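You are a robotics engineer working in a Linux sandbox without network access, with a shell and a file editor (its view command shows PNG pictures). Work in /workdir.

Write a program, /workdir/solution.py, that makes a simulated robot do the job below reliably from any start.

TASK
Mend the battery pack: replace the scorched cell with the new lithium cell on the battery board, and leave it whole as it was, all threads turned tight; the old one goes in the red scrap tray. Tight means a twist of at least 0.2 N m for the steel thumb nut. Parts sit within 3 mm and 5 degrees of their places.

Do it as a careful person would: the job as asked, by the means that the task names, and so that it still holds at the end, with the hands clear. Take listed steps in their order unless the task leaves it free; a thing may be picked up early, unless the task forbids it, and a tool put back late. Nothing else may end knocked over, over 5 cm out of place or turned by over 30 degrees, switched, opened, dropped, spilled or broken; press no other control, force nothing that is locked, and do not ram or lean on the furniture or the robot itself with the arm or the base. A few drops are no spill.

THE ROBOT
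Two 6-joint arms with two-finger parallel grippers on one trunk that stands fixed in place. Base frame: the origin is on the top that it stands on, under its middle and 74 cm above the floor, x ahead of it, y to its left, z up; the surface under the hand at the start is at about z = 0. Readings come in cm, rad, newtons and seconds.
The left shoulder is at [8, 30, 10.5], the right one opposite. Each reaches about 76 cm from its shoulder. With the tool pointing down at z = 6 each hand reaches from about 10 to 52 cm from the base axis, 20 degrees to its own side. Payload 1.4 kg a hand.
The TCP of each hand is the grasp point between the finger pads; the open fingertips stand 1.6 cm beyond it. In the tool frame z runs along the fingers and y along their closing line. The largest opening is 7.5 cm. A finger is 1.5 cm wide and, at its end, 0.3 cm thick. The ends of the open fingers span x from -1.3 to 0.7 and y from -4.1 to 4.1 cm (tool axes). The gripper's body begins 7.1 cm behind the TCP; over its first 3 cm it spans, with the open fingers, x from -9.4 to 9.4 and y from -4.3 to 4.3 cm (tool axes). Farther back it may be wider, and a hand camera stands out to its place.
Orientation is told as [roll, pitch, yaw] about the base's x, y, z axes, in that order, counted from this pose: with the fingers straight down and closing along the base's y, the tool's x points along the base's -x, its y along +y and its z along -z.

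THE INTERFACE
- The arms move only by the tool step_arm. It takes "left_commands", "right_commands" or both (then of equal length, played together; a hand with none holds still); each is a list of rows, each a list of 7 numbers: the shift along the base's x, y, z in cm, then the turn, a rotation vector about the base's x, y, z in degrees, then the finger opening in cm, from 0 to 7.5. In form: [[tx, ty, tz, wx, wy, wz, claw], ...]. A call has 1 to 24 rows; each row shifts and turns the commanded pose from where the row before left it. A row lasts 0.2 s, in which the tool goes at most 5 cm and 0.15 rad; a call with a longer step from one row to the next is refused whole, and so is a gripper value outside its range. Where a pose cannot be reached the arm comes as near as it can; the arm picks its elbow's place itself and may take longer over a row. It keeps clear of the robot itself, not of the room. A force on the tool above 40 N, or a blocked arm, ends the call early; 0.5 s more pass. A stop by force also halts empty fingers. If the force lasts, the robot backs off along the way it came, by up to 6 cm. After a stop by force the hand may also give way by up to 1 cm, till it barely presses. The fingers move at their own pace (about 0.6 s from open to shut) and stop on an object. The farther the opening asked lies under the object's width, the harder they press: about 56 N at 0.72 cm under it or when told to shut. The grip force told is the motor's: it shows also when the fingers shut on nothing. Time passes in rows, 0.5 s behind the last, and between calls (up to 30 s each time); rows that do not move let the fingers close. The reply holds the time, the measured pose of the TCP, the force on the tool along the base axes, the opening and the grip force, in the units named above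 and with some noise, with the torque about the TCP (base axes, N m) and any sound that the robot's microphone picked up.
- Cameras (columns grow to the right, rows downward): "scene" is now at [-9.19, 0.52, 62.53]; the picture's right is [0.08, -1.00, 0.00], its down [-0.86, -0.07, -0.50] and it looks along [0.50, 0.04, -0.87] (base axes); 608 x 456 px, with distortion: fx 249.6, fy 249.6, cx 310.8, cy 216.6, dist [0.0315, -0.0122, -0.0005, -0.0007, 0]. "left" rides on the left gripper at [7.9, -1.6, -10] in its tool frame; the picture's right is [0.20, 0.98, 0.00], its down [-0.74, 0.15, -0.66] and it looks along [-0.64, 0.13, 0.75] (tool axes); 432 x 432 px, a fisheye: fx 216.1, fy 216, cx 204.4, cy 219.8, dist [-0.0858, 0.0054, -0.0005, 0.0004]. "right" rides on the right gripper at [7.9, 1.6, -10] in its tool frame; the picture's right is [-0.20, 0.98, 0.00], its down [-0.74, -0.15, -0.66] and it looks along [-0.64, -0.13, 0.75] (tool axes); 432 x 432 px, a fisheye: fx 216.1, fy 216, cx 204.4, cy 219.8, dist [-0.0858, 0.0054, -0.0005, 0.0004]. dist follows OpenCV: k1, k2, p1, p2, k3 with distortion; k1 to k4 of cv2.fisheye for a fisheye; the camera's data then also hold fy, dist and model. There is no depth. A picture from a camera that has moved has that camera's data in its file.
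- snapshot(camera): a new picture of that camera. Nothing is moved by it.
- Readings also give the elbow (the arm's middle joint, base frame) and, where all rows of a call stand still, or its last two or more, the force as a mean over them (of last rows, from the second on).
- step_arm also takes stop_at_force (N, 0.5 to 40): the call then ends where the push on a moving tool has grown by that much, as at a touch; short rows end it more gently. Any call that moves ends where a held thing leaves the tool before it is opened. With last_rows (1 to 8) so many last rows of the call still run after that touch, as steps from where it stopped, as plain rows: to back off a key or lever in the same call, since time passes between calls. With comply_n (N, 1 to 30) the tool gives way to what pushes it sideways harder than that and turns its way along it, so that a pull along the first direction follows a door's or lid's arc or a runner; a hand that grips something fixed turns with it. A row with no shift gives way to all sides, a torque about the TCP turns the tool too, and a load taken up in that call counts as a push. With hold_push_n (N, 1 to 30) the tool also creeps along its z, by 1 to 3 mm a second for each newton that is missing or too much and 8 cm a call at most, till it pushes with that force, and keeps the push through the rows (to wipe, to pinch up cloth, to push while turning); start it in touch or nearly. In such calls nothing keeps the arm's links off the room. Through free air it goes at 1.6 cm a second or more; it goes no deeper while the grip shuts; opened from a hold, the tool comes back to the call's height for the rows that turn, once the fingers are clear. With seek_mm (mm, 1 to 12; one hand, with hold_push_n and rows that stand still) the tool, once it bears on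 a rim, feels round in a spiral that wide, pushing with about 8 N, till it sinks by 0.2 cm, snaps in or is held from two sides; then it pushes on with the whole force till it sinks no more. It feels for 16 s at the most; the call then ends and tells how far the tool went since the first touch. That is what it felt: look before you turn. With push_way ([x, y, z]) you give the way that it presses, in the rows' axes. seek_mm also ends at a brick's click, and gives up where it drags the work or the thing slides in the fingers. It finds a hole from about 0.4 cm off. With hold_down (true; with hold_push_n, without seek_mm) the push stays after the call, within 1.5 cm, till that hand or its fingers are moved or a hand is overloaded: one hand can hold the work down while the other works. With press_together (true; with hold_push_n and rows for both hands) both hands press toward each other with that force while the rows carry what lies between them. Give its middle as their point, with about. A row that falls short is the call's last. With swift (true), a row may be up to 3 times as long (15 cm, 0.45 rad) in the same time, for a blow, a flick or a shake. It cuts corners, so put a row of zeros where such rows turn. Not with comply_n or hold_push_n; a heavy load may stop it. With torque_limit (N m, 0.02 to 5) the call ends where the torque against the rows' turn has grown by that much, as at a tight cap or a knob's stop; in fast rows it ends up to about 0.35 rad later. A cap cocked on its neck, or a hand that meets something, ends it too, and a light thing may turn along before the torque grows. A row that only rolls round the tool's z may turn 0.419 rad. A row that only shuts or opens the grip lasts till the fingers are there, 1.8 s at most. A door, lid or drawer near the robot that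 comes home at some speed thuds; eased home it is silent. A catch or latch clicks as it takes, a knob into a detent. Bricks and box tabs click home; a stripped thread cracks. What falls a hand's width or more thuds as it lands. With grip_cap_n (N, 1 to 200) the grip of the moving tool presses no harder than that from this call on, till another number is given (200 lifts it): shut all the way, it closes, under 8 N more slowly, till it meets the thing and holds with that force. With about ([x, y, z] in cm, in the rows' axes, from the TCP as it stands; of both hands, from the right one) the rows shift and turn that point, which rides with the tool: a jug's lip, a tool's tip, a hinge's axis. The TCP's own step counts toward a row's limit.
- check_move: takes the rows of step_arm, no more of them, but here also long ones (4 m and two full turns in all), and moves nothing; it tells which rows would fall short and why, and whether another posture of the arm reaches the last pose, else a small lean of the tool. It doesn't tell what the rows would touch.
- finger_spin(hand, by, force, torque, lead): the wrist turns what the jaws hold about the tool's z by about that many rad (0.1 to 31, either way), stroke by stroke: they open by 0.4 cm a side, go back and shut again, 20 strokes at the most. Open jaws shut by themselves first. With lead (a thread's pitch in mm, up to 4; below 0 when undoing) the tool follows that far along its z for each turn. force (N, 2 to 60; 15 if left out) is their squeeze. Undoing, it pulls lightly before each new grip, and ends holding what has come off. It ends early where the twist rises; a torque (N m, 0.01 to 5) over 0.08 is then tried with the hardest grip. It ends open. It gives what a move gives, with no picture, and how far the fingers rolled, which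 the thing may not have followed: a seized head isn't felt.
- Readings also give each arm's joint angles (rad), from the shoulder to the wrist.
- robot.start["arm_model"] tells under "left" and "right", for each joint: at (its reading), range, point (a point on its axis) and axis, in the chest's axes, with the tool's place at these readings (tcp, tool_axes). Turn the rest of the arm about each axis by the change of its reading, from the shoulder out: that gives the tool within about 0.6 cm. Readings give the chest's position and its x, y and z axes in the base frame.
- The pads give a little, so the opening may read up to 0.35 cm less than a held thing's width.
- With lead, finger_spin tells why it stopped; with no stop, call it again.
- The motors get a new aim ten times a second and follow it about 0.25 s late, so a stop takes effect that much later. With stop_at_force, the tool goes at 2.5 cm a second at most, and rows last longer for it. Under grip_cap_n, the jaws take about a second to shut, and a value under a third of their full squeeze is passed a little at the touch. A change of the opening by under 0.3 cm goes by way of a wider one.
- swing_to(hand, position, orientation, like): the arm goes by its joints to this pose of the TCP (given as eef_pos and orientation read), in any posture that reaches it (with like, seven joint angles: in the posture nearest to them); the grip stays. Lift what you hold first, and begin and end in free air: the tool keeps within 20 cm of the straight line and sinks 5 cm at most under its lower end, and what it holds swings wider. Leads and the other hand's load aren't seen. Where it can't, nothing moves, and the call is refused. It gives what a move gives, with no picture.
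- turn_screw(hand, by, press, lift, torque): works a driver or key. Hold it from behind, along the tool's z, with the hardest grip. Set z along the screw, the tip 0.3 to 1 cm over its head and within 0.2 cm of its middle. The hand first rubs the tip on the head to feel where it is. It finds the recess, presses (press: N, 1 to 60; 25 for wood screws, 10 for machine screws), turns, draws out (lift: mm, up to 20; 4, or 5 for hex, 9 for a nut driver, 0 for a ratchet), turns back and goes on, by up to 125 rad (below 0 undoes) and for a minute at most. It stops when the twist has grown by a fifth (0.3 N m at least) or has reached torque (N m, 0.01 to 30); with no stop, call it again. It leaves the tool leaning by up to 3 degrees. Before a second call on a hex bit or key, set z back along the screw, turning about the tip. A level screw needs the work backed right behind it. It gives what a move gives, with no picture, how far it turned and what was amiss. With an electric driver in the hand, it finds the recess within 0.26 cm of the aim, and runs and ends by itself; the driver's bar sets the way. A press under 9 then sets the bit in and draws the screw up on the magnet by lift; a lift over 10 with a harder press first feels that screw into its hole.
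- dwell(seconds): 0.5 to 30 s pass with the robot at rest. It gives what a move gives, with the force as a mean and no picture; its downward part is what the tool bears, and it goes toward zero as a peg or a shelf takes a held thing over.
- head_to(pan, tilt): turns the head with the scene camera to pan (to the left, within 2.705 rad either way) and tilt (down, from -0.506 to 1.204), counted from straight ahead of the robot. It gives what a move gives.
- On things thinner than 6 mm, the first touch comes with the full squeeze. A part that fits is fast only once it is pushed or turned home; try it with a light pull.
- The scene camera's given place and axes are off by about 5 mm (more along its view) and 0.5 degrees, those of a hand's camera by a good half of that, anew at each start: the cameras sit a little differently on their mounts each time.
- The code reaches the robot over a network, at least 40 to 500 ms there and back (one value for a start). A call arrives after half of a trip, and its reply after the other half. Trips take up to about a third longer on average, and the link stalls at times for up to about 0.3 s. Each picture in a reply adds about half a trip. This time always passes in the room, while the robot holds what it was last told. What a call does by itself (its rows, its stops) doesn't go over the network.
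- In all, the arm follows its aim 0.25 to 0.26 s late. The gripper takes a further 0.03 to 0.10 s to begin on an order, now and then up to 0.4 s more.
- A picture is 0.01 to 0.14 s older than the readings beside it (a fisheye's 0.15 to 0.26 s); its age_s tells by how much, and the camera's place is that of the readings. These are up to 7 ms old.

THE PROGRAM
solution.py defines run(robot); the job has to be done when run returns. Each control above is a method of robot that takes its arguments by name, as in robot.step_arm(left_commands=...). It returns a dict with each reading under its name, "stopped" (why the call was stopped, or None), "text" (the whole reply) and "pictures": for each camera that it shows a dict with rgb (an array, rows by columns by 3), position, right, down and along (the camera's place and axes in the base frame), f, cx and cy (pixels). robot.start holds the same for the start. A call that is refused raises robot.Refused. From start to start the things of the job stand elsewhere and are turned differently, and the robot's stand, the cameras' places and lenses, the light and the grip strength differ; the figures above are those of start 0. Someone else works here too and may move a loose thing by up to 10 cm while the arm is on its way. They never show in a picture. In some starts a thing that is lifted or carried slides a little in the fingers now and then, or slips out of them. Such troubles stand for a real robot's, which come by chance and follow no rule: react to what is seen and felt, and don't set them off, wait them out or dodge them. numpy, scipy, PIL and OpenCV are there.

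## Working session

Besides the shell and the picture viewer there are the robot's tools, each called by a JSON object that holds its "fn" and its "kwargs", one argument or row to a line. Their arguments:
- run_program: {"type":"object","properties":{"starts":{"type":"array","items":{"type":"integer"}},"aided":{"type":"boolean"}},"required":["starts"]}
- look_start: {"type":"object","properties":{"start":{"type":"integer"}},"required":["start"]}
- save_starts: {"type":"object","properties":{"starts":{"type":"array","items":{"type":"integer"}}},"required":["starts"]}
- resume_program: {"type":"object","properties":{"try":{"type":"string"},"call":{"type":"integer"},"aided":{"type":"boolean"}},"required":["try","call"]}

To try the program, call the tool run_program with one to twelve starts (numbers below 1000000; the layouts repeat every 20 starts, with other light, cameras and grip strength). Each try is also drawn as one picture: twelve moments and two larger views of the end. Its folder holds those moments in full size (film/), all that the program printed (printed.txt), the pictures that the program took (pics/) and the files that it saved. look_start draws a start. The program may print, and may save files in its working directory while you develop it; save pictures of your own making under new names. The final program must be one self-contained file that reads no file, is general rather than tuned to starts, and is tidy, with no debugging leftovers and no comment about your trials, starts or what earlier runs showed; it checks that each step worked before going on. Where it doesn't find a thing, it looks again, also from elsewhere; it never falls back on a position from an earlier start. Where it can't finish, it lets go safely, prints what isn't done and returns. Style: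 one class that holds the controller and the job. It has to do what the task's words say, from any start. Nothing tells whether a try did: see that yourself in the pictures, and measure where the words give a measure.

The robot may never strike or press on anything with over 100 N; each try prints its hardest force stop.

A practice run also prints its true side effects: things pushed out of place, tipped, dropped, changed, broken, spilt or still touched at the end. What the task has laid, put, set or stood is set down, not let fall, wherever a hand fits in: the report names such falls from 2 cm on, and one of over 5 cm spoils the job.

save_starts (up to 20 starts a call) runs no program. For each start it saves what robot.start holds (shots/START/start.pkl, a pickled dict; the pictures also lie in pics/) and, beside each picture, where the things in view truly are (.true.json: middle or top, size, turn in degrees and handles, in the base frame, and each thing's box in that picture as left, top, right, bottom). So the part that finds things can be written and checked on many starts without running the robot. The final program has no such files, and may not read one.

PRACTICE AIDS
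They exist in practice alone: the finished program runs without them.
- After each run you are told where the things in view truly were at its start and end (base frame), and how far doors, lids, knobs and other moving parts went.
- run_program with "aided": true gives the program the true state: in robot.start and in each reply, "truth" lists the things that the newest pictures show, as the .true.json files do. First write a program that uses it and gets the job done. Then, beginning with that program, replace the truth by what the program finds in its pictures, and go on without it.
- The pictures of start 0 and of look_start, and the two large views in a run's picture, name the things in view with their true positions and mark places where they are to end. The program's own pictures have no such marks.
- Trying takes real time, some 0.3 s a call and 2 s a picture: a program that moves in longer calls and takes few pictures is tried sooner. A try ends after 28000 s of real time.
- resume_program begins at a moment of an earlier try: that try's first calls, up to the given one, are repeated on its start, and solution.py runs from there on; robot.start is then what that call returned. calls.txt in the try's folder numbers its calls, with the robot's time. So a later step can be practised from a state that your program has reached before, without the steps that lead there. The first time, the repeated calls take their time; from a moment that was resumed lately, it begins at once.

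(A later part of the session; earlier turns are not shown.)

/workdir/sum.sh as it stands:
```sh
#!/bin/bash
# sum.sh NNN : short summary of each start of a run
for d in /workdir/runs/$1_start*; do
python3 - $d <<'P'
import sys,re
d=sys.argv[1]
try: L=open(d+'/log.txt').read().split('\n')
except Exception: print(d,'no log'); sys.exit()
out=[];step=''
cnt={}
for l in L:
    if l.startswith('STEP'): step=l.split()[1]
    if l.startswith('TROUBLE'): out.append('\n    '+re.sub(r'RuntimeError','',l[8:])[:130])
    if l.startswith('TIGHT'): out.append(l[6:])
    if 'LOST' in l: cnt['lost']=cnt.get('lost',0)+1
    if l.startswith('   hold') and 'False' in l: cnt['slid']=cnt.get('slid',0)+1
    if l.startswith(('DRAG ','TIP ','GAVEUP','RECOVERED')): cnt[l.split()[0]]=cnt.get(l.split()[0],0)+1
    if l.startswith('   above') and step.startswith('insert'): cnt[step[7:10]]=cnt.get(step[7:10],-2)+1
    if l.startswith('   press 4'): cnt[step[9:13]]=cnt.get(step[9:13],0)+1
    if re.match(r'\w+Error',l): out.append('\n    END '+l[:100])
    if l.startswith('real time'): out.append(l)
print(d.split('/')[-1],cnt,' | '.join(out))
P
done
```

{"fn": "run_program", "kwargs": {
  "starts": [124,125,126,127,128,129,130,131,132,133,134,135]
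}}

```text
start 124: the program ran to its end; ended at 1135 s after 669 calls; force stops 0; side effects: none; picture: runs/034_start124/film.png
truly, at the start (base frame, cm): lithium cell middle [32.0, 5.6, 5.5], turned -90.0 degrees; lithium cell middle [32.0, 3.2, 5.5], turned -90.0 degrees; lithium cell middle [28.4, -23.0, 4.3], turned 14.0 degrees; lithium cell middle [32.0, -1.6, 5.5], turned -90.0 degrees; contact bar middle [32.0, 2.0, 9.2], turned -90.0 degrees; steel thumb nut middle [32.0, 8.8, 10.4], turned -90.0 degrees; steel thumb nut middle [32.0, -4.8, 10.4], turned -90.0 degrees; scorched cell middle [32.0, 0.8, 5.5], turned -90.0 degrees; scrap top [33.0, 26.0, 1.4], turned -90.0 degrees; red scrap tray middle [33.0, 26.0, 2.4], turned -90.0 degrees; cell holder middle [32.0, 2.0, 5.8], turned -90.0 degrees; battery board middle [35.0, 2.0, 1.3], turned -90.0 degrees; battery leaflet middle [66.0, 5.0, 13.3], turned -88.0 degrees
truly, at the end (base frame, cm): lithium cell middle [31.1, 5.6, 5.5], turned -90.0 degrees; lithium cell middle [31.1, 3.2, 5.5], turned -90.0 degrees; lithium cell middle [31.1, 0.8, 5.5], turned 84.0 degrees; lithium cell middle [31.0, -1.6, 5.5], turned -90.0 degrees; contact bar middle [31.1, 2.1, 9.2], turned -90.0 degrees; steel thumb nut middle [31.1, 8.8, 10.4], turned -48.0 degrees; steel thumb nut middle [31.1, -4.8, 10.4], turned -47.0 degrees; scorched cell middle [32.8, 25.7, 4.7], turned -16.0 degrees; scrap top [33.0, 26.0, 1.4], turned -90.0 degrees; red scrap tray middle [33.0, 26.0, 2.4], turned -90.0 degrees; cell holder middle [31.1, 2.0, 5.8], turned -90.0 degrees; battery board middle [35.0, 2.0, 1.3], turned -90.0 degrees; battery leaflet middle [66.0, 5.0, 13.3], turned -88.0 degrees

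start 125: the program ran to its end; ended at 1291 s after 718 calls; force stops 0; side effects: none; picture: runs/034_start125/film.png
truly, at the start (base frame, cm): lithium cell middle [32.0, -4.4, 5.5], turned -90.0 degrees; lithium cell middle [32.0, -6.8, 5.5], turned -90.0 degrees; lithium cell middle [30.4, -36.4, 4.3], turned -90.0 degrees; lithium cell middle [32.0, -11.6, 5.5], turned -90.0 degrees; contact bar middle [32.0, -8.0, 9.2], turned -90.0 degrees; steel thumb nut middle [32.0, -1.2, 10.4], turned -90.0 degrees; steel thumb nut middle [32.0, -14.8, 10.4], turned -90.0 degrees; scorched cell middle [32.0, -9.2, 5.5], turned -90.0 degrees; scrap top [33.0, 16.0, 1.4], turned -90.0 degrees; red scrap tray middle [33.0, 16.0, 2.4], turned -90.0 degrees; battery board middle [35.0, -8.0, 1.3], turned -90.0 degrees; cell holder middle [32.0, -8.0, 5.8], turned -90.0 degrees; battery leaflet middle [65.1, -1.4, 13.3], turned -89.0 degrees; blue t-shirt middle [36.7, 65.7, 3.2], its own corners (two of the hem, then the upper outer ends) [[34.5, 63.1, 0.1], [35.4, 69.4, 0.1], [34.4, 74.7, 0.1], [40.6, 62.2, 0.1]], the middle of its top edge [37.8, 67.7, 5.8], 18% lying open
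truly, at the end (base frame, cm): lithium cell middle [31.2, -4.6, 5.5], turned -91.0 degrees; lithium cell middle [31.1, -7.0, 5.5], turned -91.0 degrees; lithium cell middle [31.1, -9.4, 5.5], turned 12.0 degrees; lithium cell middle [31.0, -11.8, 5.5], turned -91.0 degrees; contact bar middle [31.1, -8.2, 9.2], turned -92.0 degrees; steel thumb nut middle [31.3, -1.4, 10.4], turned -64.0 degrees; steel thumb nut middle [30.9, -15.0, 10.4], turned -24.0 degrees; scorched cell middle [32.9, 15.8, 4.7], turned -30.0 degrees; scrap top [33.0, 16.0, 1.4], turned -90.0 degrees; red scrap tray middle [33.0, 16.0, 2.4], turned -90.0 degrees; battery board middle [35.0, -8.0, 1.3], turned -90.0 degrees; cell holder middle [31.1, -8.2, 5.8], turned -91.0 degrees; battery leaflet middle [65.1, -1.4, 13.3], turned -89.0 degrees; blue t-shirt middle [36.7, 65.7, 3.2], its own corners (two of the hem, then the upper outer ends) [[34.5, 63.1, 0.1], [35.4, 69.4, 0.1], [34.4, 74.7, 0.1], [40.6, 62.2, 0.1]], the middle of its top edge [37.8, 67.7, 5.8], 18% lying open

start 126: the program ran to its end; ended at 1308 s after 696 calls; force stops 0; side effects: none; picture: runs/034_start126/film.png
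truly, at the start (base frame, cm): lithium cell middle [32.0, 5.6, 5.5], turned -90.0 degrees; lithium cell middle [32.0, 3.2, 5.5], turned -90.0 degrees; lithium cell middle [27.7, -15.4, 4.3], turned -80.0 degrees; lithium cell middle [32.0, -1.6, 5.5], turned -90.0 degrees; contact bar middle [32.0, 2.0, 9.2], turned -90.0 degrees; steel thumb nut middle [32.0, 8.8, 10.4], turned -90.0 degrees; steel thumb nut middle [32.0, -4.8, 10.4], turned -90.0 degrees; scorched cell middle [32.0, 0.8, 5.5], turned -90.0 degrees; scrap top [33.0, 26.0, 1.4], turned -90.0 degrees; red scrap tray middle [33.0, 26.0, 2.4], turned -90.0 degrees; cell holder middle [32.0, 2.0, 5.8], turned -90.0 degrees; battery board middle [35.0, 2.0, 1.3], turned -90.0 degrees; battery leaflet middle [65.8, 3.3, 13.3], turned -92.0 degrees
truly, at the end (base frame, cm): lithium cell middle [31.1, 5.7, 5.5], turned -90.0 degrees; lithium cell middle [31.1, 3.3, 5.5], turned -90.0 degrees; lithium cell middle [31.2, 0.9, 5.5], turned -24.0 degrees; lithium cell middle [31.2, -1.5, 5.5], turned -89.0 degrees; contact bar middle [31.2, 2.1, 9.2], turned -90.0 degrees; steel thumb nut middle [31.1, 8.9, 10.4], turned 8.0 degrees; steel thumb nut middle [31.2, -4.7, 10.4], turned 2.0 degrees; scorched cell middle [32.5, 25.8, 4.7], turned -15.0 degrees; scrap top [33.0, 26.0, 1.4], turned -90.0 degrees; red scrap tray middle [33.0, 26.0, 2.4], turned -90.0 degrees; cell holder middle [31.1, 2.1, 5.8], turned -89.0 degrees; battery board middle [35.0, 2.0, 1.3], turned -90.0 degrees; battery leaflet middle [65.8, 3.3, 13.3], turned -92.0 degrees

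start 127: the program ran to its end; ended at 1204 s after 678 calls; force stops 0; side effects: none; picture: runs/034_start127/film.png
truly, at the start (base frame, cm): lithium cell middle [32.0, 0.6, 5.5], turned -90.0 degrees; lithium cell middle [32.0, -1.8, 5.5], turned -90.0 degrees; lithium cell middle [30.6, -30.7, 4.3], turned 12.0 degrees; lithium cell middle [32.0, -6.6, 5.5], turned -90.0 degrees; contact bar middle [32.0, -3.0, 9.2], turned -90.0 degrees; steel thumb nut middle [32.0, 3.8, 10.4], turned -90.0 degrees; steel thumb nut middle [32.0, -9.8, 10.4], turned -90.0 degrees; scorched cell middle [32.0, -4.2, 5.5], turned -90.0 degrees; scrap top [33.0, 21.0, 1.4], turned -90.0 degrees; red scrap tray middle [33.0, 21.0, 2.4], turned -90.0 degrees; battery board middle [35.0, -3.0, 1.3], turned -90.0 degrees; cell holder middle [32.0, -3.0, 5.8], turned -90.0 degrees; battery leaflet middle [65.9, -0.2, 13.3], turned -89.0 degrees; blue t-shirt middle [36.7, 70.7, 3.2], its own corners (two of the hem, then the upper outer ends) [[34.5, 68.1, 0.1], [35.4, 74.4, 0.1], [34.4, 79.7, 0.1], [40.6, 67.2, 0.1]], the middle of its top edge [37.8, 72.7, 5.8], 18% lying open
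truly, at the end (base frame, cm): lithium cell middle [30.9, 0.8, 5.5], turned -86.0 degrees; lithium cell middle [31.1, -1.5, 5.5], turned -86.0 degrees; lithium cell middle [31.2, -3.9, 5.5], turned 99.0 degrees; lithium cell middle [31.4, -6.3, 5.5], turned -86.0 degrees; contact bar middle [31.1, -2.7, 9.2], turned -86.0 degrees; steel thumb nut middle [30.7, 4.0, 10.4], turned -171.0 degrees; steel thumb nut middle [31.6, -9.5, 10.4], turned 2.0 degrees; scorched cell middle [32.9, 20.6, 4.7], turned -15.0 degrees; scrap top [33.0, 21.0, 1.4], turned -90.0 degrees; red scrap tray middle [33.0, 21.0, 2.4], turned -90.0 degrees; battery board middle [35.0, -3.0, 1.3], turned -90.0 degrees; cell holder middle [31.2, -2.7, 5.8], turned -86.0 degrees; battery leaflet middle [65.9, -0.2, 13.3], turned -89.0 degrees; blue t-shirt middle [36.7, 70.7, 3.2], its own corners (two of the hem, then the upper outer ends) [[34.5, 68.1, 0.1], [35.4, 74.4, 0.1], [34.4, 79.7, 0.1], [40.6, 67.2, 0.1]], the middle of its top edge [37.8, 72.7, 5.8], 18% lying open

start 128: the program ran to its end; ended at 1233 s after 732 calls; force stops 0; side effects: none; picture: runs/034_start128/film.png
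truly, at the start (base frame, cm): lithium cell middle [32.0, -4.4, 5.5], turned -90.0 degrees; lithium cell middle [32.0, -6.8, 5.5], turned -90.0 degrees; lithium cell middle [34.0, 4.3, 4.3], turned -70.0 degrees; lithium cell middle [32.0, -11.6, 5.5], turned -90.0 degrees; contact bar middle [32.0, -8.0, 9.2], turned -90.0 degrees; steel thumb nut middle [32.0, -1.2, 10.4], turned -90.0 degrees; steel thumb nut middle [32.0, -14.8, 10.4], turned -90.0 degrees; scorched cell middle [32.0, -9.2, 5.5], turned -90.0 degrees; scrap top [33.0, 16.0, 1.4], turned -90.0 degrees; red scrap tray middle [33.0, 16.0, 2.4], turned -90.0 degrees; battery board middle [35.0, -8.0, 1.3], turned -90.0 degrees; cell holder middle [32.0, -8.0, 5.8], turned -90.0 degrees; battery leaflet middle [65.8, -7.3, 13.3], turned -91.0 degrees; blue t-shirt middle [36.7, 65.7, 3.2], its own corners (two of the hem, then the upper outer ends) [[34.5, 63.1, 0.1], [35.4, 69.4, 0.1], [34.4, 74.7, 0.1], [40.6, 62.2, 0.1]], the middle of its top edge [37.8, 67.7, 5.8], 18% lying open
truly, at the end (base frame, cm): lithium cell middle [30.9, -4.5, 5.5], turned -91.0 degrees; lithium cell middle [30.8, -6.9, 5.5], turned -91.0 degrees; lithium cell middle [30.8, -9.3, 5.5], turned -42.0 degrees; lithium cell middle [30.7, -11.7, 5.5], turned -92.0 degrees; contact bar middle [30.8, -8.1, 9.2], turned -92.0 degrees; steel thumb nut middle [31.0, -1.3, 10.4], turned -52.0 degrees; steel thumb nut middle [30.6, -14.9, 10.4], turned -92.0 degrees; scorched cell middle [33.1, 15.7, 4.7], turned -31.0 degrees; scrap top [33.0, 16.0, 1.4], turned -90.0 degrees; red scrap tray middle [33.0, 16.0, 2.4], turned -90.0 degrees; battery board middle [35.0, -8.0, 1.3], turned -90.0 degrees; cell holder middle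 [30.8, -8.1, 5.8], turned -92.0 degrees; battery leaflet middle [65.8, -7.3, 13.3], turned -91.0 degrees; blue t-shirt middle [36.7, 65.7, 3.2], its own corners (two of the hem, then the upper outer ends) [[34.5, 63.1, 0.1], [35.4, 69.4, 0.1], [34.4, 74.7, 0.1], [40.6, 62.2, 0.1]], the middle of its top edge [37.8, 67.7, 5.8], 18% lying open

start 129: the program ran to its end; ended at 1439 s after 763 calls; force stops 0; side effects: none; picture: runs/034_start129/film.png
truly, at the start (base frame, cm): lithium cell middle [27.0, 5.6, 5.5], turned -90.0 degrees; lithium cell middle [27.0, 3.2, 5.5], turned -90.0 degrees; lithium cell middle [17.1, -17.5, 4.3], turned -125.0 degrees; lithium cell middle [27.0, -1.6, 5.5], turned -90.0 degrees; contact bar middle [27.0, 2.0, 9.2], turned -90.0 degrees; steel thumb nut middle [27.0, 8.8, 10.4], turned -90.0 degrees; steel thumb nut middle [27.0, -4.8, 10.4], turned -90.0 degrees; scorched cell middle [27.0, 0.8, 5.5], turned -90.0 degrees; scrap top [28.0, 26.0, 1.4], turned -90.0 degrees; red scrap tray middle [28.0, 26.0, 2.4], turned -90.0 degrees; battery leaflet middle [60.1, 6.4, 13.3], turned -88.0 degrees; battery board middle [30.0, 2.0, 1.3], turned -90.0 degrees; cell holder middle [27.0, 2.0, 5.8], turned -90.0 degrees
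truly, at the end (base frame, cm): lithium cell middle [26.5, 6.1, 5.5], turned -86.0 degrees; lithium cell middle [26.7, 3.7, 5.5], turned -86.0 degrees; lithium cell middle [26.8, 1.3, 5.5], turned -70.0 degrees; lithium cell middle [27.0, -1.1, 5.5], turned -86.0 degrees; contact bar middle [26.8, 2.4, 9.2], turned -86.0 degrees; steel thumb nut middle [26.3, 9.3, 10.4], turned -2.0 degrees; steel thumb nut middle [27.2, -4.3, 10.4], turned -143.0 degrees; scorched cell middle [27.5, 25.8, 4.7], turned -15.0 degrees; scrap top [28.0, 26.0, 1.4], turned -90.0 degrees; red scrap tray middle [28.0, 26.0, 2.4], turned -90.0 degrees; battery leaflet middle [60.1, 6.4, 13.3], turned -88.0 degrees; cell holder middle [26.8, 2.5, 5.8], turned -86.0 degrees; battery board middle [30.0, 2.0, 1.3], turned -90.0 degrees

start 130: the program ran to its end; ended at 1383 s after 638 calls; force stops 0; side effects: none; picture: runs/034_start130/film.png
truly, at the start (base frame, cm): lithium cell middle [32.0, 0.6, 5.5], turned -90.0 degrees; lithium cell middle [32.0, -1.8, 5.5], turned -90.0 degrees; lithium cell middle [25.6, -17.1, 4.3], turned 121.0 degrees; lithium cell middle [32.0, -6.6, 5.5], turned -90.0 degrees; contact bar middle [32.0, -3.0, 9.2], turned -90.0 degrees; steel thumb nut middle [32.0, 3.8, 10.4], turned -90.0 degrees; steel thumb nut middle [32.0, -9.8, 10.4], turned -90.0 degrees; scorched cell middle [32.0, -4.2, 5.5], turned -90.0 degrees; scrap top [33.0, 21.0, 1.4], turned -90.0 degrees; red scrap tray middle [33.0, 21.0, 2.4], turned -90.0 degrees; battery board middle [35.0, -3.0, 1.3], turned -90.0 degrees; cell holder middle [32.0, -3.0, 5.8], turned -90.0 degrees; battery leaflet middle [65.1, -3.8, 13.3], turned -88.0 degrees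; blue t-shirt middle [36.7, 70.7, 3.2], its own corners (two of the hem, then the upper outer ends) [[34.5, 68.1, 0.1], [35.4, 74.4, 0.1], [34.4, 79.7, 0.1], [40.6, 67.2, 0.1]], the middle of its top edge [37.8, 72.7, 5.8], 18% lying open
truly, at the end (base frame, cm): lithium cell middle [30.5, 0.5, 5.5], turned -84.0 degrees; lithium cell middle [30.7, -1.8, 5.5], turned -84.0 degrees; lithium cell middle [31.0, -4.2, 5.5], turned 179.0 degrees; lithium cell middle [31.2, -6.6, 5.5], turned -84.0 degrees; contact bar middle [30.9, -3.0, 9.2], turned -84.0 degrees; steel thumb nut middle [30.1, 3.7, 10.4], turned -163.0 degrees; steel thumb nut middle [31.6, -9.8, 10.4], turned 6.0 degrees; scorched cell middle [32.9, 20.6, 4.7], turned -15.0 degrees; scrap top [33.0, 21.0, 1.4], turned -90.0 degrees; red scrap tray middle [33.0, 21.0, 2.4], turned -90.0 degrees; battery board middle [35.0, -3.0, 1.3], turned -90.0 degrees; cell holder middle [30.9, -3.1, 5.8], turned -84.0 degrees; battery leaflet middle [65.1, -3.8, 13.3], turned -88.0 degrees

start 131: the program ran to its end; ended at 1296 s after 702 calls; force stops 0; side effects: none; picture: runs/034_start131/film.png
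truly, at the start (base frame, cm): lithium cell middle [27.0, -9.4, 5.5], turned -90.0 degrees; lithium cell middle [27.0, -11.8, 5.5], turned -90.0 degrees; lithium cell middle [22.9, -32.7, 4.3], turned 142.0 degrees; lithium cell middle [27.0, -16.6, 5.5], turned -90.0 degrees; contact bar middle [27.0, -13.0, 9.2], turned -90.0 degrees; steel thumb nut middle [27.0, -6.2, 10.4], turned -90.0 degrees; steel thumb nut middle [27.0, -19.8, 10.4], turned -90.0 degrees; scorched cell middle [27.0, -14.2, 5.5], turned -90.0 degrees; scrap top [29.5, 3.3, 1.4], turned -11.0 degrees; battery board middle [30.0, -13.0, 1.3], turned -90.0 degrees; cell holder middle [27.0, -13.0, 5.8], turned -90.0 degrees; battery leaflet middle [61.1, -14.8, 13.3], turned -89.0 degrees; red scrap tray middle [29.5, 3.3, 2.4], turned -11.0 degrees; blue t-shirt middle [31.7, 60.7, 3.2], its own corners (two of the hem, then the upper outer ends) [[29.5, 58.1, 0.1], [30.4, 64.4, 0.1], [29.4, 69.7, 0.1], [35.6, 57.2, 0.1]], the middle of its top edge [32.8, 62.7, 5.8], 18% lying open
truly, at the end (base frame, cm): lithium cell middle [26.7, -9.0, 5.5], turned -91.0 degrees; lithium cell middle [26.7, -11.4, 5.5], turned -91.0 degrees; lithium cell middle [26.7, -13.8, 5.5], turned -96.0 degrees; lithium cell middle [26.7, -16.2, 5.5], turned -90.0 degrees; contact bar middle [26.7, -12.5, 9.2], turned -91.0 degrees; steel thumb nut middle [26.8, -5.8, 10.4], turned -55.0 degrees; steel thumb nut middle [26.7, -19.4, 10.4], turned 7.0 degrees; scorched cell middle [29.1, 2.9, 4.7], turned -135.0 degrees; scrap top [29.5, 3.3, 1.4], turned -11.0 degrees; battery board middle [30.0, -13.0, 1.3], turned -90.0 degrees; cell holder middle [26.7, -12.6, 5.8], turned -91.0 degrees; battery leaflet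 middle [61.1, -14.8, 13.3], turned -89.0 degrees; red scrap tray middle [29.5, 3.3, 2.4], turned -11.0 degrees; blue t-shirt middle [31.7, 60.7, 3.2], its own corners (two of the hem, then the upper outer ends) [[29.5, 58.1, 0.1], [30.4, 64.4, 0.1], [29.4, 69.7, 0.1], [35.6, 57.2, 0.1]], the middle of its top edge [32.8, 62.7, 5.8], 18% lying open

start 132: the program ran to its end; ended at 1266 s after 769 calls; force stops 0; side effects: none; picture: runs/034_start132/film.png
truly, at the start (base frame, cm): lithium cell middle [32.0, -4.4, 5.5], turned -90.0 degrees; lithium cell middle [32.0, -6.8, 5.5], turned -90.0 degrees; lithium cell middle [40.1, -9.4, 4.3], turned 145.0 degrees; lithium cell middle [32.0, -11.6, 5.5], turned -90.0 degrees; contact bar middle [32.0, -8.0, 9.2], turned -90.0 degrees; steel thumb nut middle [32.0, -1.2, 10.4], turned -90.0 degrees; steel thumb nut middle [32.0, -14.8, 10.4], turned -90.0 degrees; scorched cell middle [32.0, -9.2, 5.5], turned -90.0 degrees; scrap top [33.0, 16.0, 1.4], turned -90.0 degrees; red scrap tray middle [33.0, 16.0, 2.4], turned -90.0 degrees; battery board middle [35.0, -8.0, 1.3], turned -90.0 degrees; cell holder middle [32.0, -8.0, 5.8], turned -90.0 degrees; battery leaflet middle [65.4, -5.0, 13.3], turned -92.0 degrees; blue t-shirt middle [36.7, 65.7, 3.2], its own corners (two of the hem, then the upper outer ends) [[34.5, 63.1, 0.1], [35.4, 69.4, 0.1], [34.4, 74.7, 0.1], [40.6, 62.2, 0.1]], the middle of its top edge [37.8, 67.7, 5.8], 18% lying open
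truly, at the end (base frame, cm): lithium cell middle [31.8, -4.4, 5.5], turned -90.0 degrees; lithium cell middle [31.7, -6.7, 5.5], turned -90.0 degrees; lithium cell middle [31.6, -9.1, 5.5], turned -125.0 degrees; lithium cell middle [31.6, -11.5, 5.5], turned -91.0 degrees; contact bar middle [31.6, -7.9, 9.2], turned -92.0 degrees; steel thumb nut middle [31.9, -1.2, 10.4], turned 134.0 degrees; steel thumb nut middle [31.5, -14.8, 10.4], turned -59.0 degrees; scorched cell middle [32.7, 15.8, 4.7], turned -29.0 degrees; scrap top [33.0, 16.0, 1.4], turned -90.0 degrees; red scrap tray middle [33.0, 16.0, 2.4], turned -90.0 degrees; battery board middle [35.0, -8.0, 1.3], turned -90.0 degrees; cell holder middle [31.7, -8.0, 5.8], turned -92.0 degrees; battery leaflet middle [65.4, -5.0, 13.3], turned -92.0 degrees; blue t-shirt middle [36.7, 65.7, 3.2], its own corners (two of the hem, then the upper outer ends) [[34.5, 63.1, 0.1], [35.4, 69.4, 0.1], [34.4, 74.7, 0.1], [40.6, 62.2, 0.1]], the middle of its top edge [37.8, 67.7, 5.8], 18% lying open

start 133: the program ran to its end; ended at 1291 s after 664 calls; force stops 0; side effects: none; picture: runs/034_start133/film.png
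truly, at the start (base frame, cm): lithium cell middle [27.0, -4.4, 5.5], turned -90.0 degrees; lithium cell middle [27.0, -6.8, 5.5], turned -90.0 degrees; lithium cell middle [18.1, -8.7, 4.3], turned 128.0 degrees; lithium cell middle [27.0, -11.6, 5.5], turned -90.0 degrees; contact bar middle [27.0, -8.0, 9.2], turned -90.0 degrees; steel thumb nut middle [27.0, -1.2, 10.4], turned -90.0 degrees; steel thumb nut middle [27.0, -14.8, 10.4], turned -90.0 degrees; scorched cell middle [27.0, -9.2, 5.5], turned -90.0 degrees; scrap top [28.0, 16.0, 1.4], turned -90.0 degrees; red scrap tray middle [28.0, 16.0, 2.4], turned -90.0 degrees; battery board middle [30.0, -8.0, 1.3], turned -90.0 degrees; cell holder middle [27.0, -8.0, 5.8], turned -90.0 degrees; battery leaflet middle [60.8, -5.5, 13.3], turned -88.0 degrees; blue t-shirt middle [31.7, 65.7, 3.2], its own corners (two of the hem, then the upper outer ends) [[29.5, 63.1, 0.1], [30.4, 69.4, 0.1], [29.4, 74.7, 0.1], [35.6, 62.2, 0.1]], the middle of its top edge [32.8, 67.7, 5.8], 18% lying open
truly, at the end (base frame, cm): lithium cell middle [26.4, -4.5, 5.5], turned -92.0 degrees; lithium cell middle [26.3, -6.9, 5.5], turned -92.0 degrees; lithium cell middle [26.2, -9.2, 5.5], turned 154.0 degrees; lithium cell middle [26.2, -11.7, 5.5], turned -92.0 degrees; contact bar middle [26.3, -8.1, 9.2], turned -92.0 degrees; steel thumb nut middle [26.5, -1.3, 10.4], turned -34.0 degrees; steel thumb nut middle [26.1, -14.9, 10.4], turned 1.0 degrees; scorched cell middle [27.7, 16.0, 4.7], turned -31.0 degrees; scrap top [28.0, 16.0, 1.4], turned -90.0 degrees; red scrap tray middle [28.0, 16.0, 2.4], turned -90.0 degrees; battery board middle [30.0, -8.0, 1.3], turned -90.0 degrees; cell holder middle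 [26.3, -8.1, 5.8], turned -91.0 degrees; battery leaflet middle [60.8, -5.5, 13.3], turned -88.0 degrees; blue t-shirt middle [31.7, 65.7, 3.2], its own corners (two of the hem, then the upper outer ends) [[29.5, 63.1, 0.1], [30.4, 69.4, 0.1], [29.4, 74.7, 0.1], [35.6, 62.2, 0.1]], the middle of its top edge [32.8, 67.7, 5.8], 18% lying open

start 134: the program ran to its end; ended at 1166 s after 666 calls; force stops 0; side effects: none; picture: runs/034_start134/film.png
truly, at the start (base frame, cm): lithium cell middle [32.0, -4.4, 5.5], turned -90.0 degrees; lithium cell middle [32.0, -6.8, 5.5], turned -90.0 degrees; lithium cell middle [39.7, -13.9, 4.3], turned -164.0 degrees; lithium cell middle [32.0, -11.6, 5.5], turned -90.0 degrees; contact bar middle [32.0, -8.0, 9.2], turned -90.0 degrees; steel thumb nut middle [32.0, -1.2, 10.4], turned -90.0 degrees; steel thumb nut middle [32.0, -14.8, 10.4], turned -90.0 degrees; scorched cell middle [32.0, -9.2, 5.5], turned -90.0 degrees; scrap top [33.0, 16.0, 1.4], turned -90.0 degrees; red scrap tray middle [33.0, 16.0, 2.4], turned -90.0 degrees; battery board middle [35.0, -8.0, 1.3], turned -90.0 degrees; cell holder middle [32.0, -8.0, 5.8], turned -90.0 degrees; battery leaflet middle [66.4, -6.6, 13.3], turned -89.0 degrees; blue t-shirt middle [36.7, 65.7, 3.2], its own corners (two of the hem, then the upper outer ends) [[34.5, 63.1, 0.1], [35.4, 69.4, 0.1], [34.4, 74.7, 0.1], [40.6, 62.2, 0.1]], the middle of its top edge [37.8, 67.7, 5.8], 18% lying open
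truly, at the end (base frame, cm): lithium cell middle [31.5, -4.4, 5.5], turned -91.0 degrees; lithium cell middle [31.5, -6.8, 5.5], turned -91.0 degrees; lithium cell middle [31.4, -9.2, 5.5], turned -150.0 degrees; lithium cell middle [31.4, -11.6, 5.5], turned -91.0 degrees; contact bar middle [31.4, -7.9, 9.2], turned -91.0 degrees; steel thumb nut middle [31.6, -1.2, 10.4], turned -103.0 degrees; steel thumb nut middle [31.3, -14.8, 10.4], turned -30.0 degrees; scorched cell middle [32.5, 15.8, 4.7], turned -30.0 degrees; scrap top [33.0, 16.0, 1.4], turned -90.0 degrees; red scrap tray middle [33.0, 16.0, 2.4], turned -90.0 degrees; battery board middle [35.0, -8.0, 1.3], turned -90.0 degrees; cell holder middle [31.5, -8.0, 5.8], turned -91.0 degrees; battery leaflet middle [66.4, -6.6, 13.3], turned -89.0 degrees; blue t-shirt middle [36.7, 65.7, 3.2], its own corners (two of the hem, then the upper outer ends) [[34.5, 63.1, 0.1], [35.4, 69.4, 0.1], [34.4, 74.7, 0.1], [40.6, 62.2, 0.1]], the middle of its top edge [37.8, 67.7, 5.8], 18% lying open

start 135: the program ran to its end; ended at 1345 s after 699 calls; force stops 0; side effects: none; picture: runs/034_start135/film.png
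truly, at the start (base frame, cm): lithium cell middle [32.0, 5.6, 5.5], turned -90.0 degrees; lithium cell middle [32.0, 3.2, 5.5], turned -90.0 degrees; lithium cell middle [22.3, -21.7, 4.3], turned -46.0 degrees; lithium cell middle [32.0, -1.6, 5.5], turned -90.0 degrees; contact bar middle [32.0, 2.0, 9.2], turned -90.0 degrees; steel thumb nut middle [32.0, 8.8, 10.4], turned -90.0 degrees; steel thumb nut middle [32.0, -4.8, 10.4], turned -90.0 degrees; scorched cell middle [32.0, 0.8, 5.5], turned -90.0 degrees; scrap top [33.0, 26.0, 1.4], turned -90.0 degrees; red scrap tray middle [33.0, 26.0, 2.4], turned -90.0 degrees; cell holder middle [32.0, 2.0, 5.8], turned -90.0 degrees; battery board middle [35.0, 2.0, 1.3], turned -90.0 degrees; battery leaflet middle [65.2, 1.8, 13.3], turned -88.0 degrees
truly, at the end (base frame, cm): lithium cell middle [30.7, 5.6, 5.5], turned -86.0 degrees; lithium cell middle [30.8, 3.2, 5.5], turned -86.0 degrees; lithium cell middle [31.0, 0.8, 5.5], turned 41.0 degrees; lithium cell middle [31.1, -1.6, 5.5], turned -86.0 degrees; contact bar middle [30.9, 2.1, 9.2], turned -86.0 degrees; steel thumb nut middle [30.4, 8.8, 10.4], turned 2.0 degrees; steel thumb nut middle [31.3, -4.8, 10.4], turned -67.0 degrees; scorched cell middle [32.7, 25.9, 4.7], turned -13.0 degrees; scrap top [33.0, 26.0, 1.4], turned -90.0 degrees; red scrap tray middle [33.0, 26.0, 2.4], turned -90.0 degrees; cell holder middle [30.9, 2.0, 5.8], turned -86.0 degrees; battery board middle [35.0, 2.0, 1.3], turned -90.0 degrees; battery leaflet middle [65.2, 1.8, 13.3], turned -88.0 degrees
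```

```bash
cd /workdir; ./sum.sh 034; cat runs/034_start*/printed.txt | head -20
```

```text
034_start124 {'slid': 3, 'new': 1, 'con': 1, 'righ': 1, 'left': 1} True turns -0.21 -0.22 | True turns -0.07 -0.10 | real time 1826 cpu 34 sim 1135.0
034_start125 {'slid': 1, 'new': 3, 'con': 1, 'righ': 1, 'left': 1} 
    screw_on_rightnut ('the right nut is not where it was') # 399 t 689.7 | True turns -0.27 -0.28 | True turns -0.25 -0.25 | real time 2110 cpu 39 sim 1290.4
034_start126 {'slid': 1, 'new': 1, 'con': 1, 'righ': 1, 'left': 1} True turns -0.13 -0.15 | True turns -0.00 -0.01 | real time 2070 cpu 32 sim 1307.4
034_start127 {'slid': 3, 'new': 3, 'con': 2, 'righ': 1, 'left': 1} True turns -0.02 -0.05 | True turns -0.01 -0.04 | real time 1926 cpu 34 sim 1203.5
034_start128 {'slid': 2, 'new': 1, 'con': 1, 'righ': 1, 'left': 1} 
    take_off_contactbar ('the contact bar slipped out of the fingers') # 272 t 481.2 | 
    screw_on_rightnut ('the right nut slipped out of the fingers') # 404 t 659.5 | True turns -0.27 -0.29 | True turns -0.28 -0.28 | real time 2013 cpu 61 sim 1232.6
034_start129 {'new': 1, 'con': 1, 'righ': 1, 'slid': 1, 'left': 1} 
    take_off_contactbar ('the contact bar slipped out of the fingers') # 269 t 521.8 | 
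    screw_on_rightnut ('the right nut is not where it was') # 394 t 726.8 | True turns -1.49 -1.49 | 
    screw_on_leftnut ('the left nut slipped out of the fingers') # 606 t 1138.8 | True turns -0.07 -0.08 | real time 2282 cpu 66 sim 1438.9
034_start130 {'slid': 1, 'new': 1, 'con': 1, 'righ': 1, 'left': 2} True turns -0.05 -0.06 | True turns -0.06 -0.09 | real time 2164 cpu 33 sim 1382.7
034_start131 {'slid': 2, 'new': 2, 'con': 1, 'righ': 1, 'left': 1} False turns 0.68 0.56 | True turns -0.03 -0.03 | True turns -0.23 -0.23 | real time 2057 cpu 34 sim 1296.2
034_start132 {'slid': 3, 'new': 2, 'con': 1, 'righ': 1, 'TIP': 1, 'left': 2} 
    take_off_leftnut ('the left nut slipped out of the fingers') # 248 t 453.8 | True turns -0.20 -0.21 | True turns -0.05 -0.06 | real time 2057 cpu 42 sim 1265.9
034_start133 {'new': 3, 'con': 1, 'righ': 1, 'left': 1} True turns -0.01 -0.05 | True turns -0.26 -0.27 | real time 2023 cpu 35 sim 1291.2
034_start134 {'new': 1, 'con': 1, 'slid': 1, 'righ': 1, 'left': 1} True turns -0.28 -0.29 | True turns -0.41 -0.46 | real time 1861 cpu 33 sim 1165.5
034_start135 {'slid': 2, 'new': 1, 'con': 1, 'lost': 1, 'righ': 1, 'left': 1} True turns -0.36 -0.36 | False turns 0.11 -0.02 | True turns -0.03 -0.04 | real time 2165 cpu 33 sim 1345.1
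```

View /workdir/runs/034_start130/film.png

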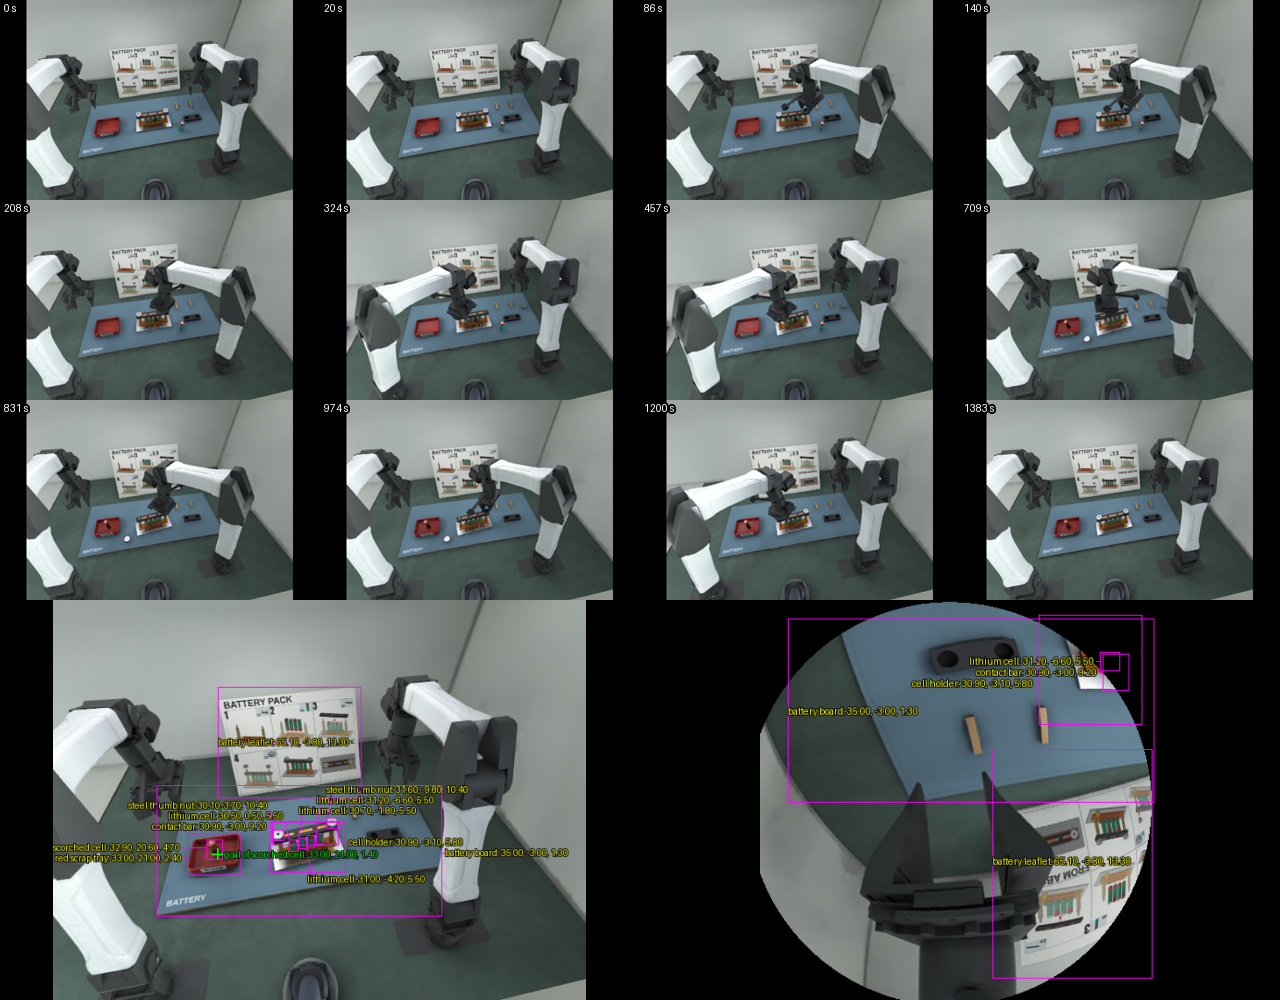

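```bash
cd /workdir; for s in 130 135 124; do echo == $s; python3 - runs/034_start$s/log.txt <<'P'
import sys,re
out=[];last=None
for l in open(sys.argv[1]):
    if l.startswith('STEP'): out.append('\n'+l.split()[1]+':')
    m=re.search(r'pack \[(.*?)\] (\S+)',l)
    if l.startswith(' look') and m: last=(m[1].split(),m[2])
    if l.startswith('   stroke'):
        t=re.search(r'turns (\S+)',l)[1]
        if last: out.append('(%s,%s,%s)'%(*last[0],last[1])); last=None
        out.append(t)
    if l.startswith('TIGHT'): out.append('TIGHT')
print(' '.join(out))
P
done
```

```text
== 130

warm_up: 
find_scorched: 
take_off_rightnut: (-0.07,0.08,-0.1) 0.53 (-0.01,0.07,0.3) 1.07 (-0.02,0.07,0.2) 1.61 (-0.03,0.06,0.2) 2.14 (-0.03,0.07,0.2) 2.68 (-0.02,0.04,0.2) 3.21 (-0.02,0.04,0.2) 3.74 (-0.02,0.05,0.2) 4.28 (-0.02,0.04,0.2) 4.81 (-0.02,0.04,0.2) 5.35 (-0.04,0.04,0.1) 5.74 (-0.04,0.03,0.1) 6.28 
take_off_leftnut: (-0.03,-0.07,0.1) 0.48 (-0.17,-0.04,1.1) 0.97 (-0.26,-0.,1.7) 1.45 (-0.36,0.02,2.3) 1.92 (-0.36,0.03,2.4) 2.41 (-0.48,0.01,3.3) 2.89 (-0.58,0.05,4.0) 3.38 (-0.68,0.08,4.5) 3.86 (-0.81,0.1,5.5) 4.35 (-0.93,0.13,6.3) 4.83 (-1.04,0.14,7.0) 5.31 (-1.14,0.18,7.7) 5.73 (-1.13,0.15,7.6) 6.22 
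take_off_contactbar: 
scrap: 
insert_newcell: 
insert_contactbar: 
screw_on_rightnut: (-1.08,0.24,7.7) 5.46 (-1.08,0.21,7.5) 4.93 (-1.07,0.19,7.5) 4.39 (-1.11,0.16,7.0) 3.86 (-1.14,0.13,6.9) 3.32 (-1.13,0.1,6.9) 2.79 (-1.16,0.02,6.7) 2.25 (-1.22,-0.02,6.3) 1.72 (-1.24,-0.04,6.1) 1.19 (-1.21,-0.07,6.3) 0.65 (-1.18,-0.1,6.3) 0.11 (-1.19,-0.1,6.2) -0.05 (-1.24,-0.12,6.7) -0.05 -0.06 -0.06 -0.06 TIGHT 
screw_on_leftnut: (-1.24,-0.09,6.3) 5.55 (-1.24,-0.03,6.3) 5.55 (-1.24,-0.02,6.6) 5.08 (-1.21,-0.09,6.4) 4.61 (-1.21,-0.07,6.4) 4.14 (-1.2,-0.08,6.4) 3.67 (-1.19,-0.09,6.4) 3.20 (-1.18,-0.08,6.3) 2.72 (-1.19,-0.08,6.3) 2.25 (-1.18,-0.1,6.3) 1.78 (-1.17,-0.12,6.2) 1.31 (-1.16,-0.11,6.2) 0.84 (-1.17,-0.1,6.2) 0.36 (-1.17,-0.14,6.2) -0.06 (-1.12,-0.12,6.3) -0.06 -0.07 -0.08 -0.09 -0.09 TIGHT 
withdraw:
== 135

warm_up: 
find_scorched: 
take_off_rightnut: (-0.07,0.07,-0.1) 0.53 (-0.03,0.06,0.2) 1.07 (-0.03,0.04,0.2) 1.60 (-0.03,0.04,0.2) 2.14 (-0.04,0.04,0.2) 2.67 (-0.03,0.02,0.2) 3.21 (-0.04,0.04,0.3) 3.74 (-0.03,0.01,0.2) 4.28 (-0.04,-0.,0.2) 4.81 (-0.04,0.04,0.2) 5.34 (-0.04,0.02,0.2) 5.74 (-0.04,0.02,0.2) 6.28 
take_off_leftnut: (0.03,-0.09,0.1) 0.53 (-0.1,-0.06,0.9) 1.07 (-0.26,0.01,1.8) 1.61 (-0.4,0.04,2.8) 2.15 (-0.44,0.07,3.1) 2.68 (-0.54,0.09,3.8) 3.22 (-0.61,0.12,4.2) 3.75 (-0.75,0.17,5.2) 4.29 (-0.79,0.19,5.5) 4.82 (-0.83,0.21,5.8) 5.35 (-0.83,0.21,5.8) 5.74 (-0.84,0.19,6.0) 6.28 
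take_off_contactbar: 
scrap: 
insert_newcell: 
insert_contactbar: 
screw_on_rightnut: (-0.82,0.24,6.3) 5.47 (-0.82,0.23,6.2) 4.93 (-0.81,0.21,6.4) 4.40 (-0.82,0.19,6.1) 3.86 (-0.86,0.19,6.0) 3.33 (-0.93,0.13,5.3) 2.79 (-0.98,0.1,4.8) 2.26 (-0.88,0.03,5.6) 1.72 (-0.94,-0.01,4.9) 1.18 (-1.,-0.03,4.7) 0.65 (-1.09,-0.07,3.8) 0.11 (-1.09,-0.07,3.8) -0.36 (-1.13,-0.09,3.7) -0.36 -0.36 TIGHT 
screw_on_leftnut: (-1.15,-0.16,3.5) 5.47 (-1.16,-0.15,3.6) 4.93 (-1.16,-0.18,3.6) 4.40 (-1.16,-0.15,3.7) 3.86 (-1.16,-0.14,3.6) 3.32 (-1.15,-0.12,3.7) 2.78 (-1.15,-0.17,3.6) 2.25 (-1.15,-0.14,3.7) 1.71 (-1.16,-0.12,3.7) 1.18 (-1.14,-0.12,3.7) 0.65 (-1.14,-0.15,3.7) 0.11 (-1.13,-0.05,3.9) 0.10 0.09 0.08 0.08 0.07 0.06 0.05 0.05 0.04 0.03 0.02 0.01 0.01 -0.00 -0.01 -0.02 -0.02 TIGHT (-1.24,-0.04,3.8) -0.03 (-1.16,-0.03,3.9) -0.03 -0.04 -0.04 TIGHT 
withdraw:
== 124

warm_up: 
find_scorched: 
take_off_rightnut: (-0.06,0.09,-0.0) 0.54 (-0.06,0.1,-0.0) 1.07 (-0.06,0.07,0.0) 1.61 (-0.06,0.08,0.0) 2.14 (-0.07,0.07,0.1) 2.68 (-0.06,0.09,0.1) 3.21 (-0.05,0.07,0.0) 3.75 (-0.06,0.09,0.1) 4.28 (-0.05,0.07,0.0) 4.82 (-0.06,0.06,0.0) 5.35 (-0.05,0.08,0.1) 5.74 (-0.05,0.08,0.1) 6.28 
take_off_leftnut: (-0.,-0.01,0.0) 0.54 (-0.11,-0.02,0.8) 1.07 (-0.21,0.03,1.4) 1.61 (-0.38,0.07,2.5) 2.14 (-0.5,0.1,3.2) 2.67 (-0.6,0.15,4.0) 3.21 (-0.65,0.14,4.3) 3.75 (-0.66,0.15,4.5) 4.28 (-0.7,0.15,4.8) 4.81 (-0.71,0.17,4.8) 5.35 (-0.69,0.17,4.8) 5.74 (-0.7,0.17,4.8) 6.28 
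take_off_contactbar: 
scrap: 
insert_newcell: 
insert_contactbar: 
screw_on_rightnut: (-0.67,0.22,4.9) 5.46 (-0.64,0.18,5.4) 4.93 (-0.65,0.19,5.1) 4.40 (-0.7,0.14,4.8) 3.86 (-0.77,0.13,4.3) 3.33 (-0.87,0.1,3.6) 2.79 (-0.91,0.06,3.2) 2.26 (-0.97,0.02,2.8) 1.72 (-1.04,0.01,2.4) 1.19 (-1.08,-0.03,1.9) 0.65 (-1.15,-0.06,1.6) 0.12 (-1.14,-0.06,1.6) -0.21 (-1.18,-0.1,1.4) -0.21 -0.22 -0.22 TIGHT 
screw_on_leftnut: (-1.21,-0.07,1.2) 5.46 (-1.23,-0.04,1.4) 4.93 (-1.16,-0.03,0.9) 4.39 (-1.05,0.01,0.2) 3.86 (-1.,0.02,-0.1) 3.32 (-1.,0.02,-0.1) 2.79 (-1.,0.01,-0.1) 2.25 (-0.99,0.,-0.2) 1.71 (-0.99,-0.,-0.2) 1.18 (-1.,0.02,-0.2) 0.64 (-1.,0.05,-0.2) 0.11 (-0.99,0.05,-0.2) -0.07 (-0.93,0.02,-0.1) -0.07 -0.08 -0.09 -0.10 -0.10 -0.10 TIGHT 
withdraw:
```

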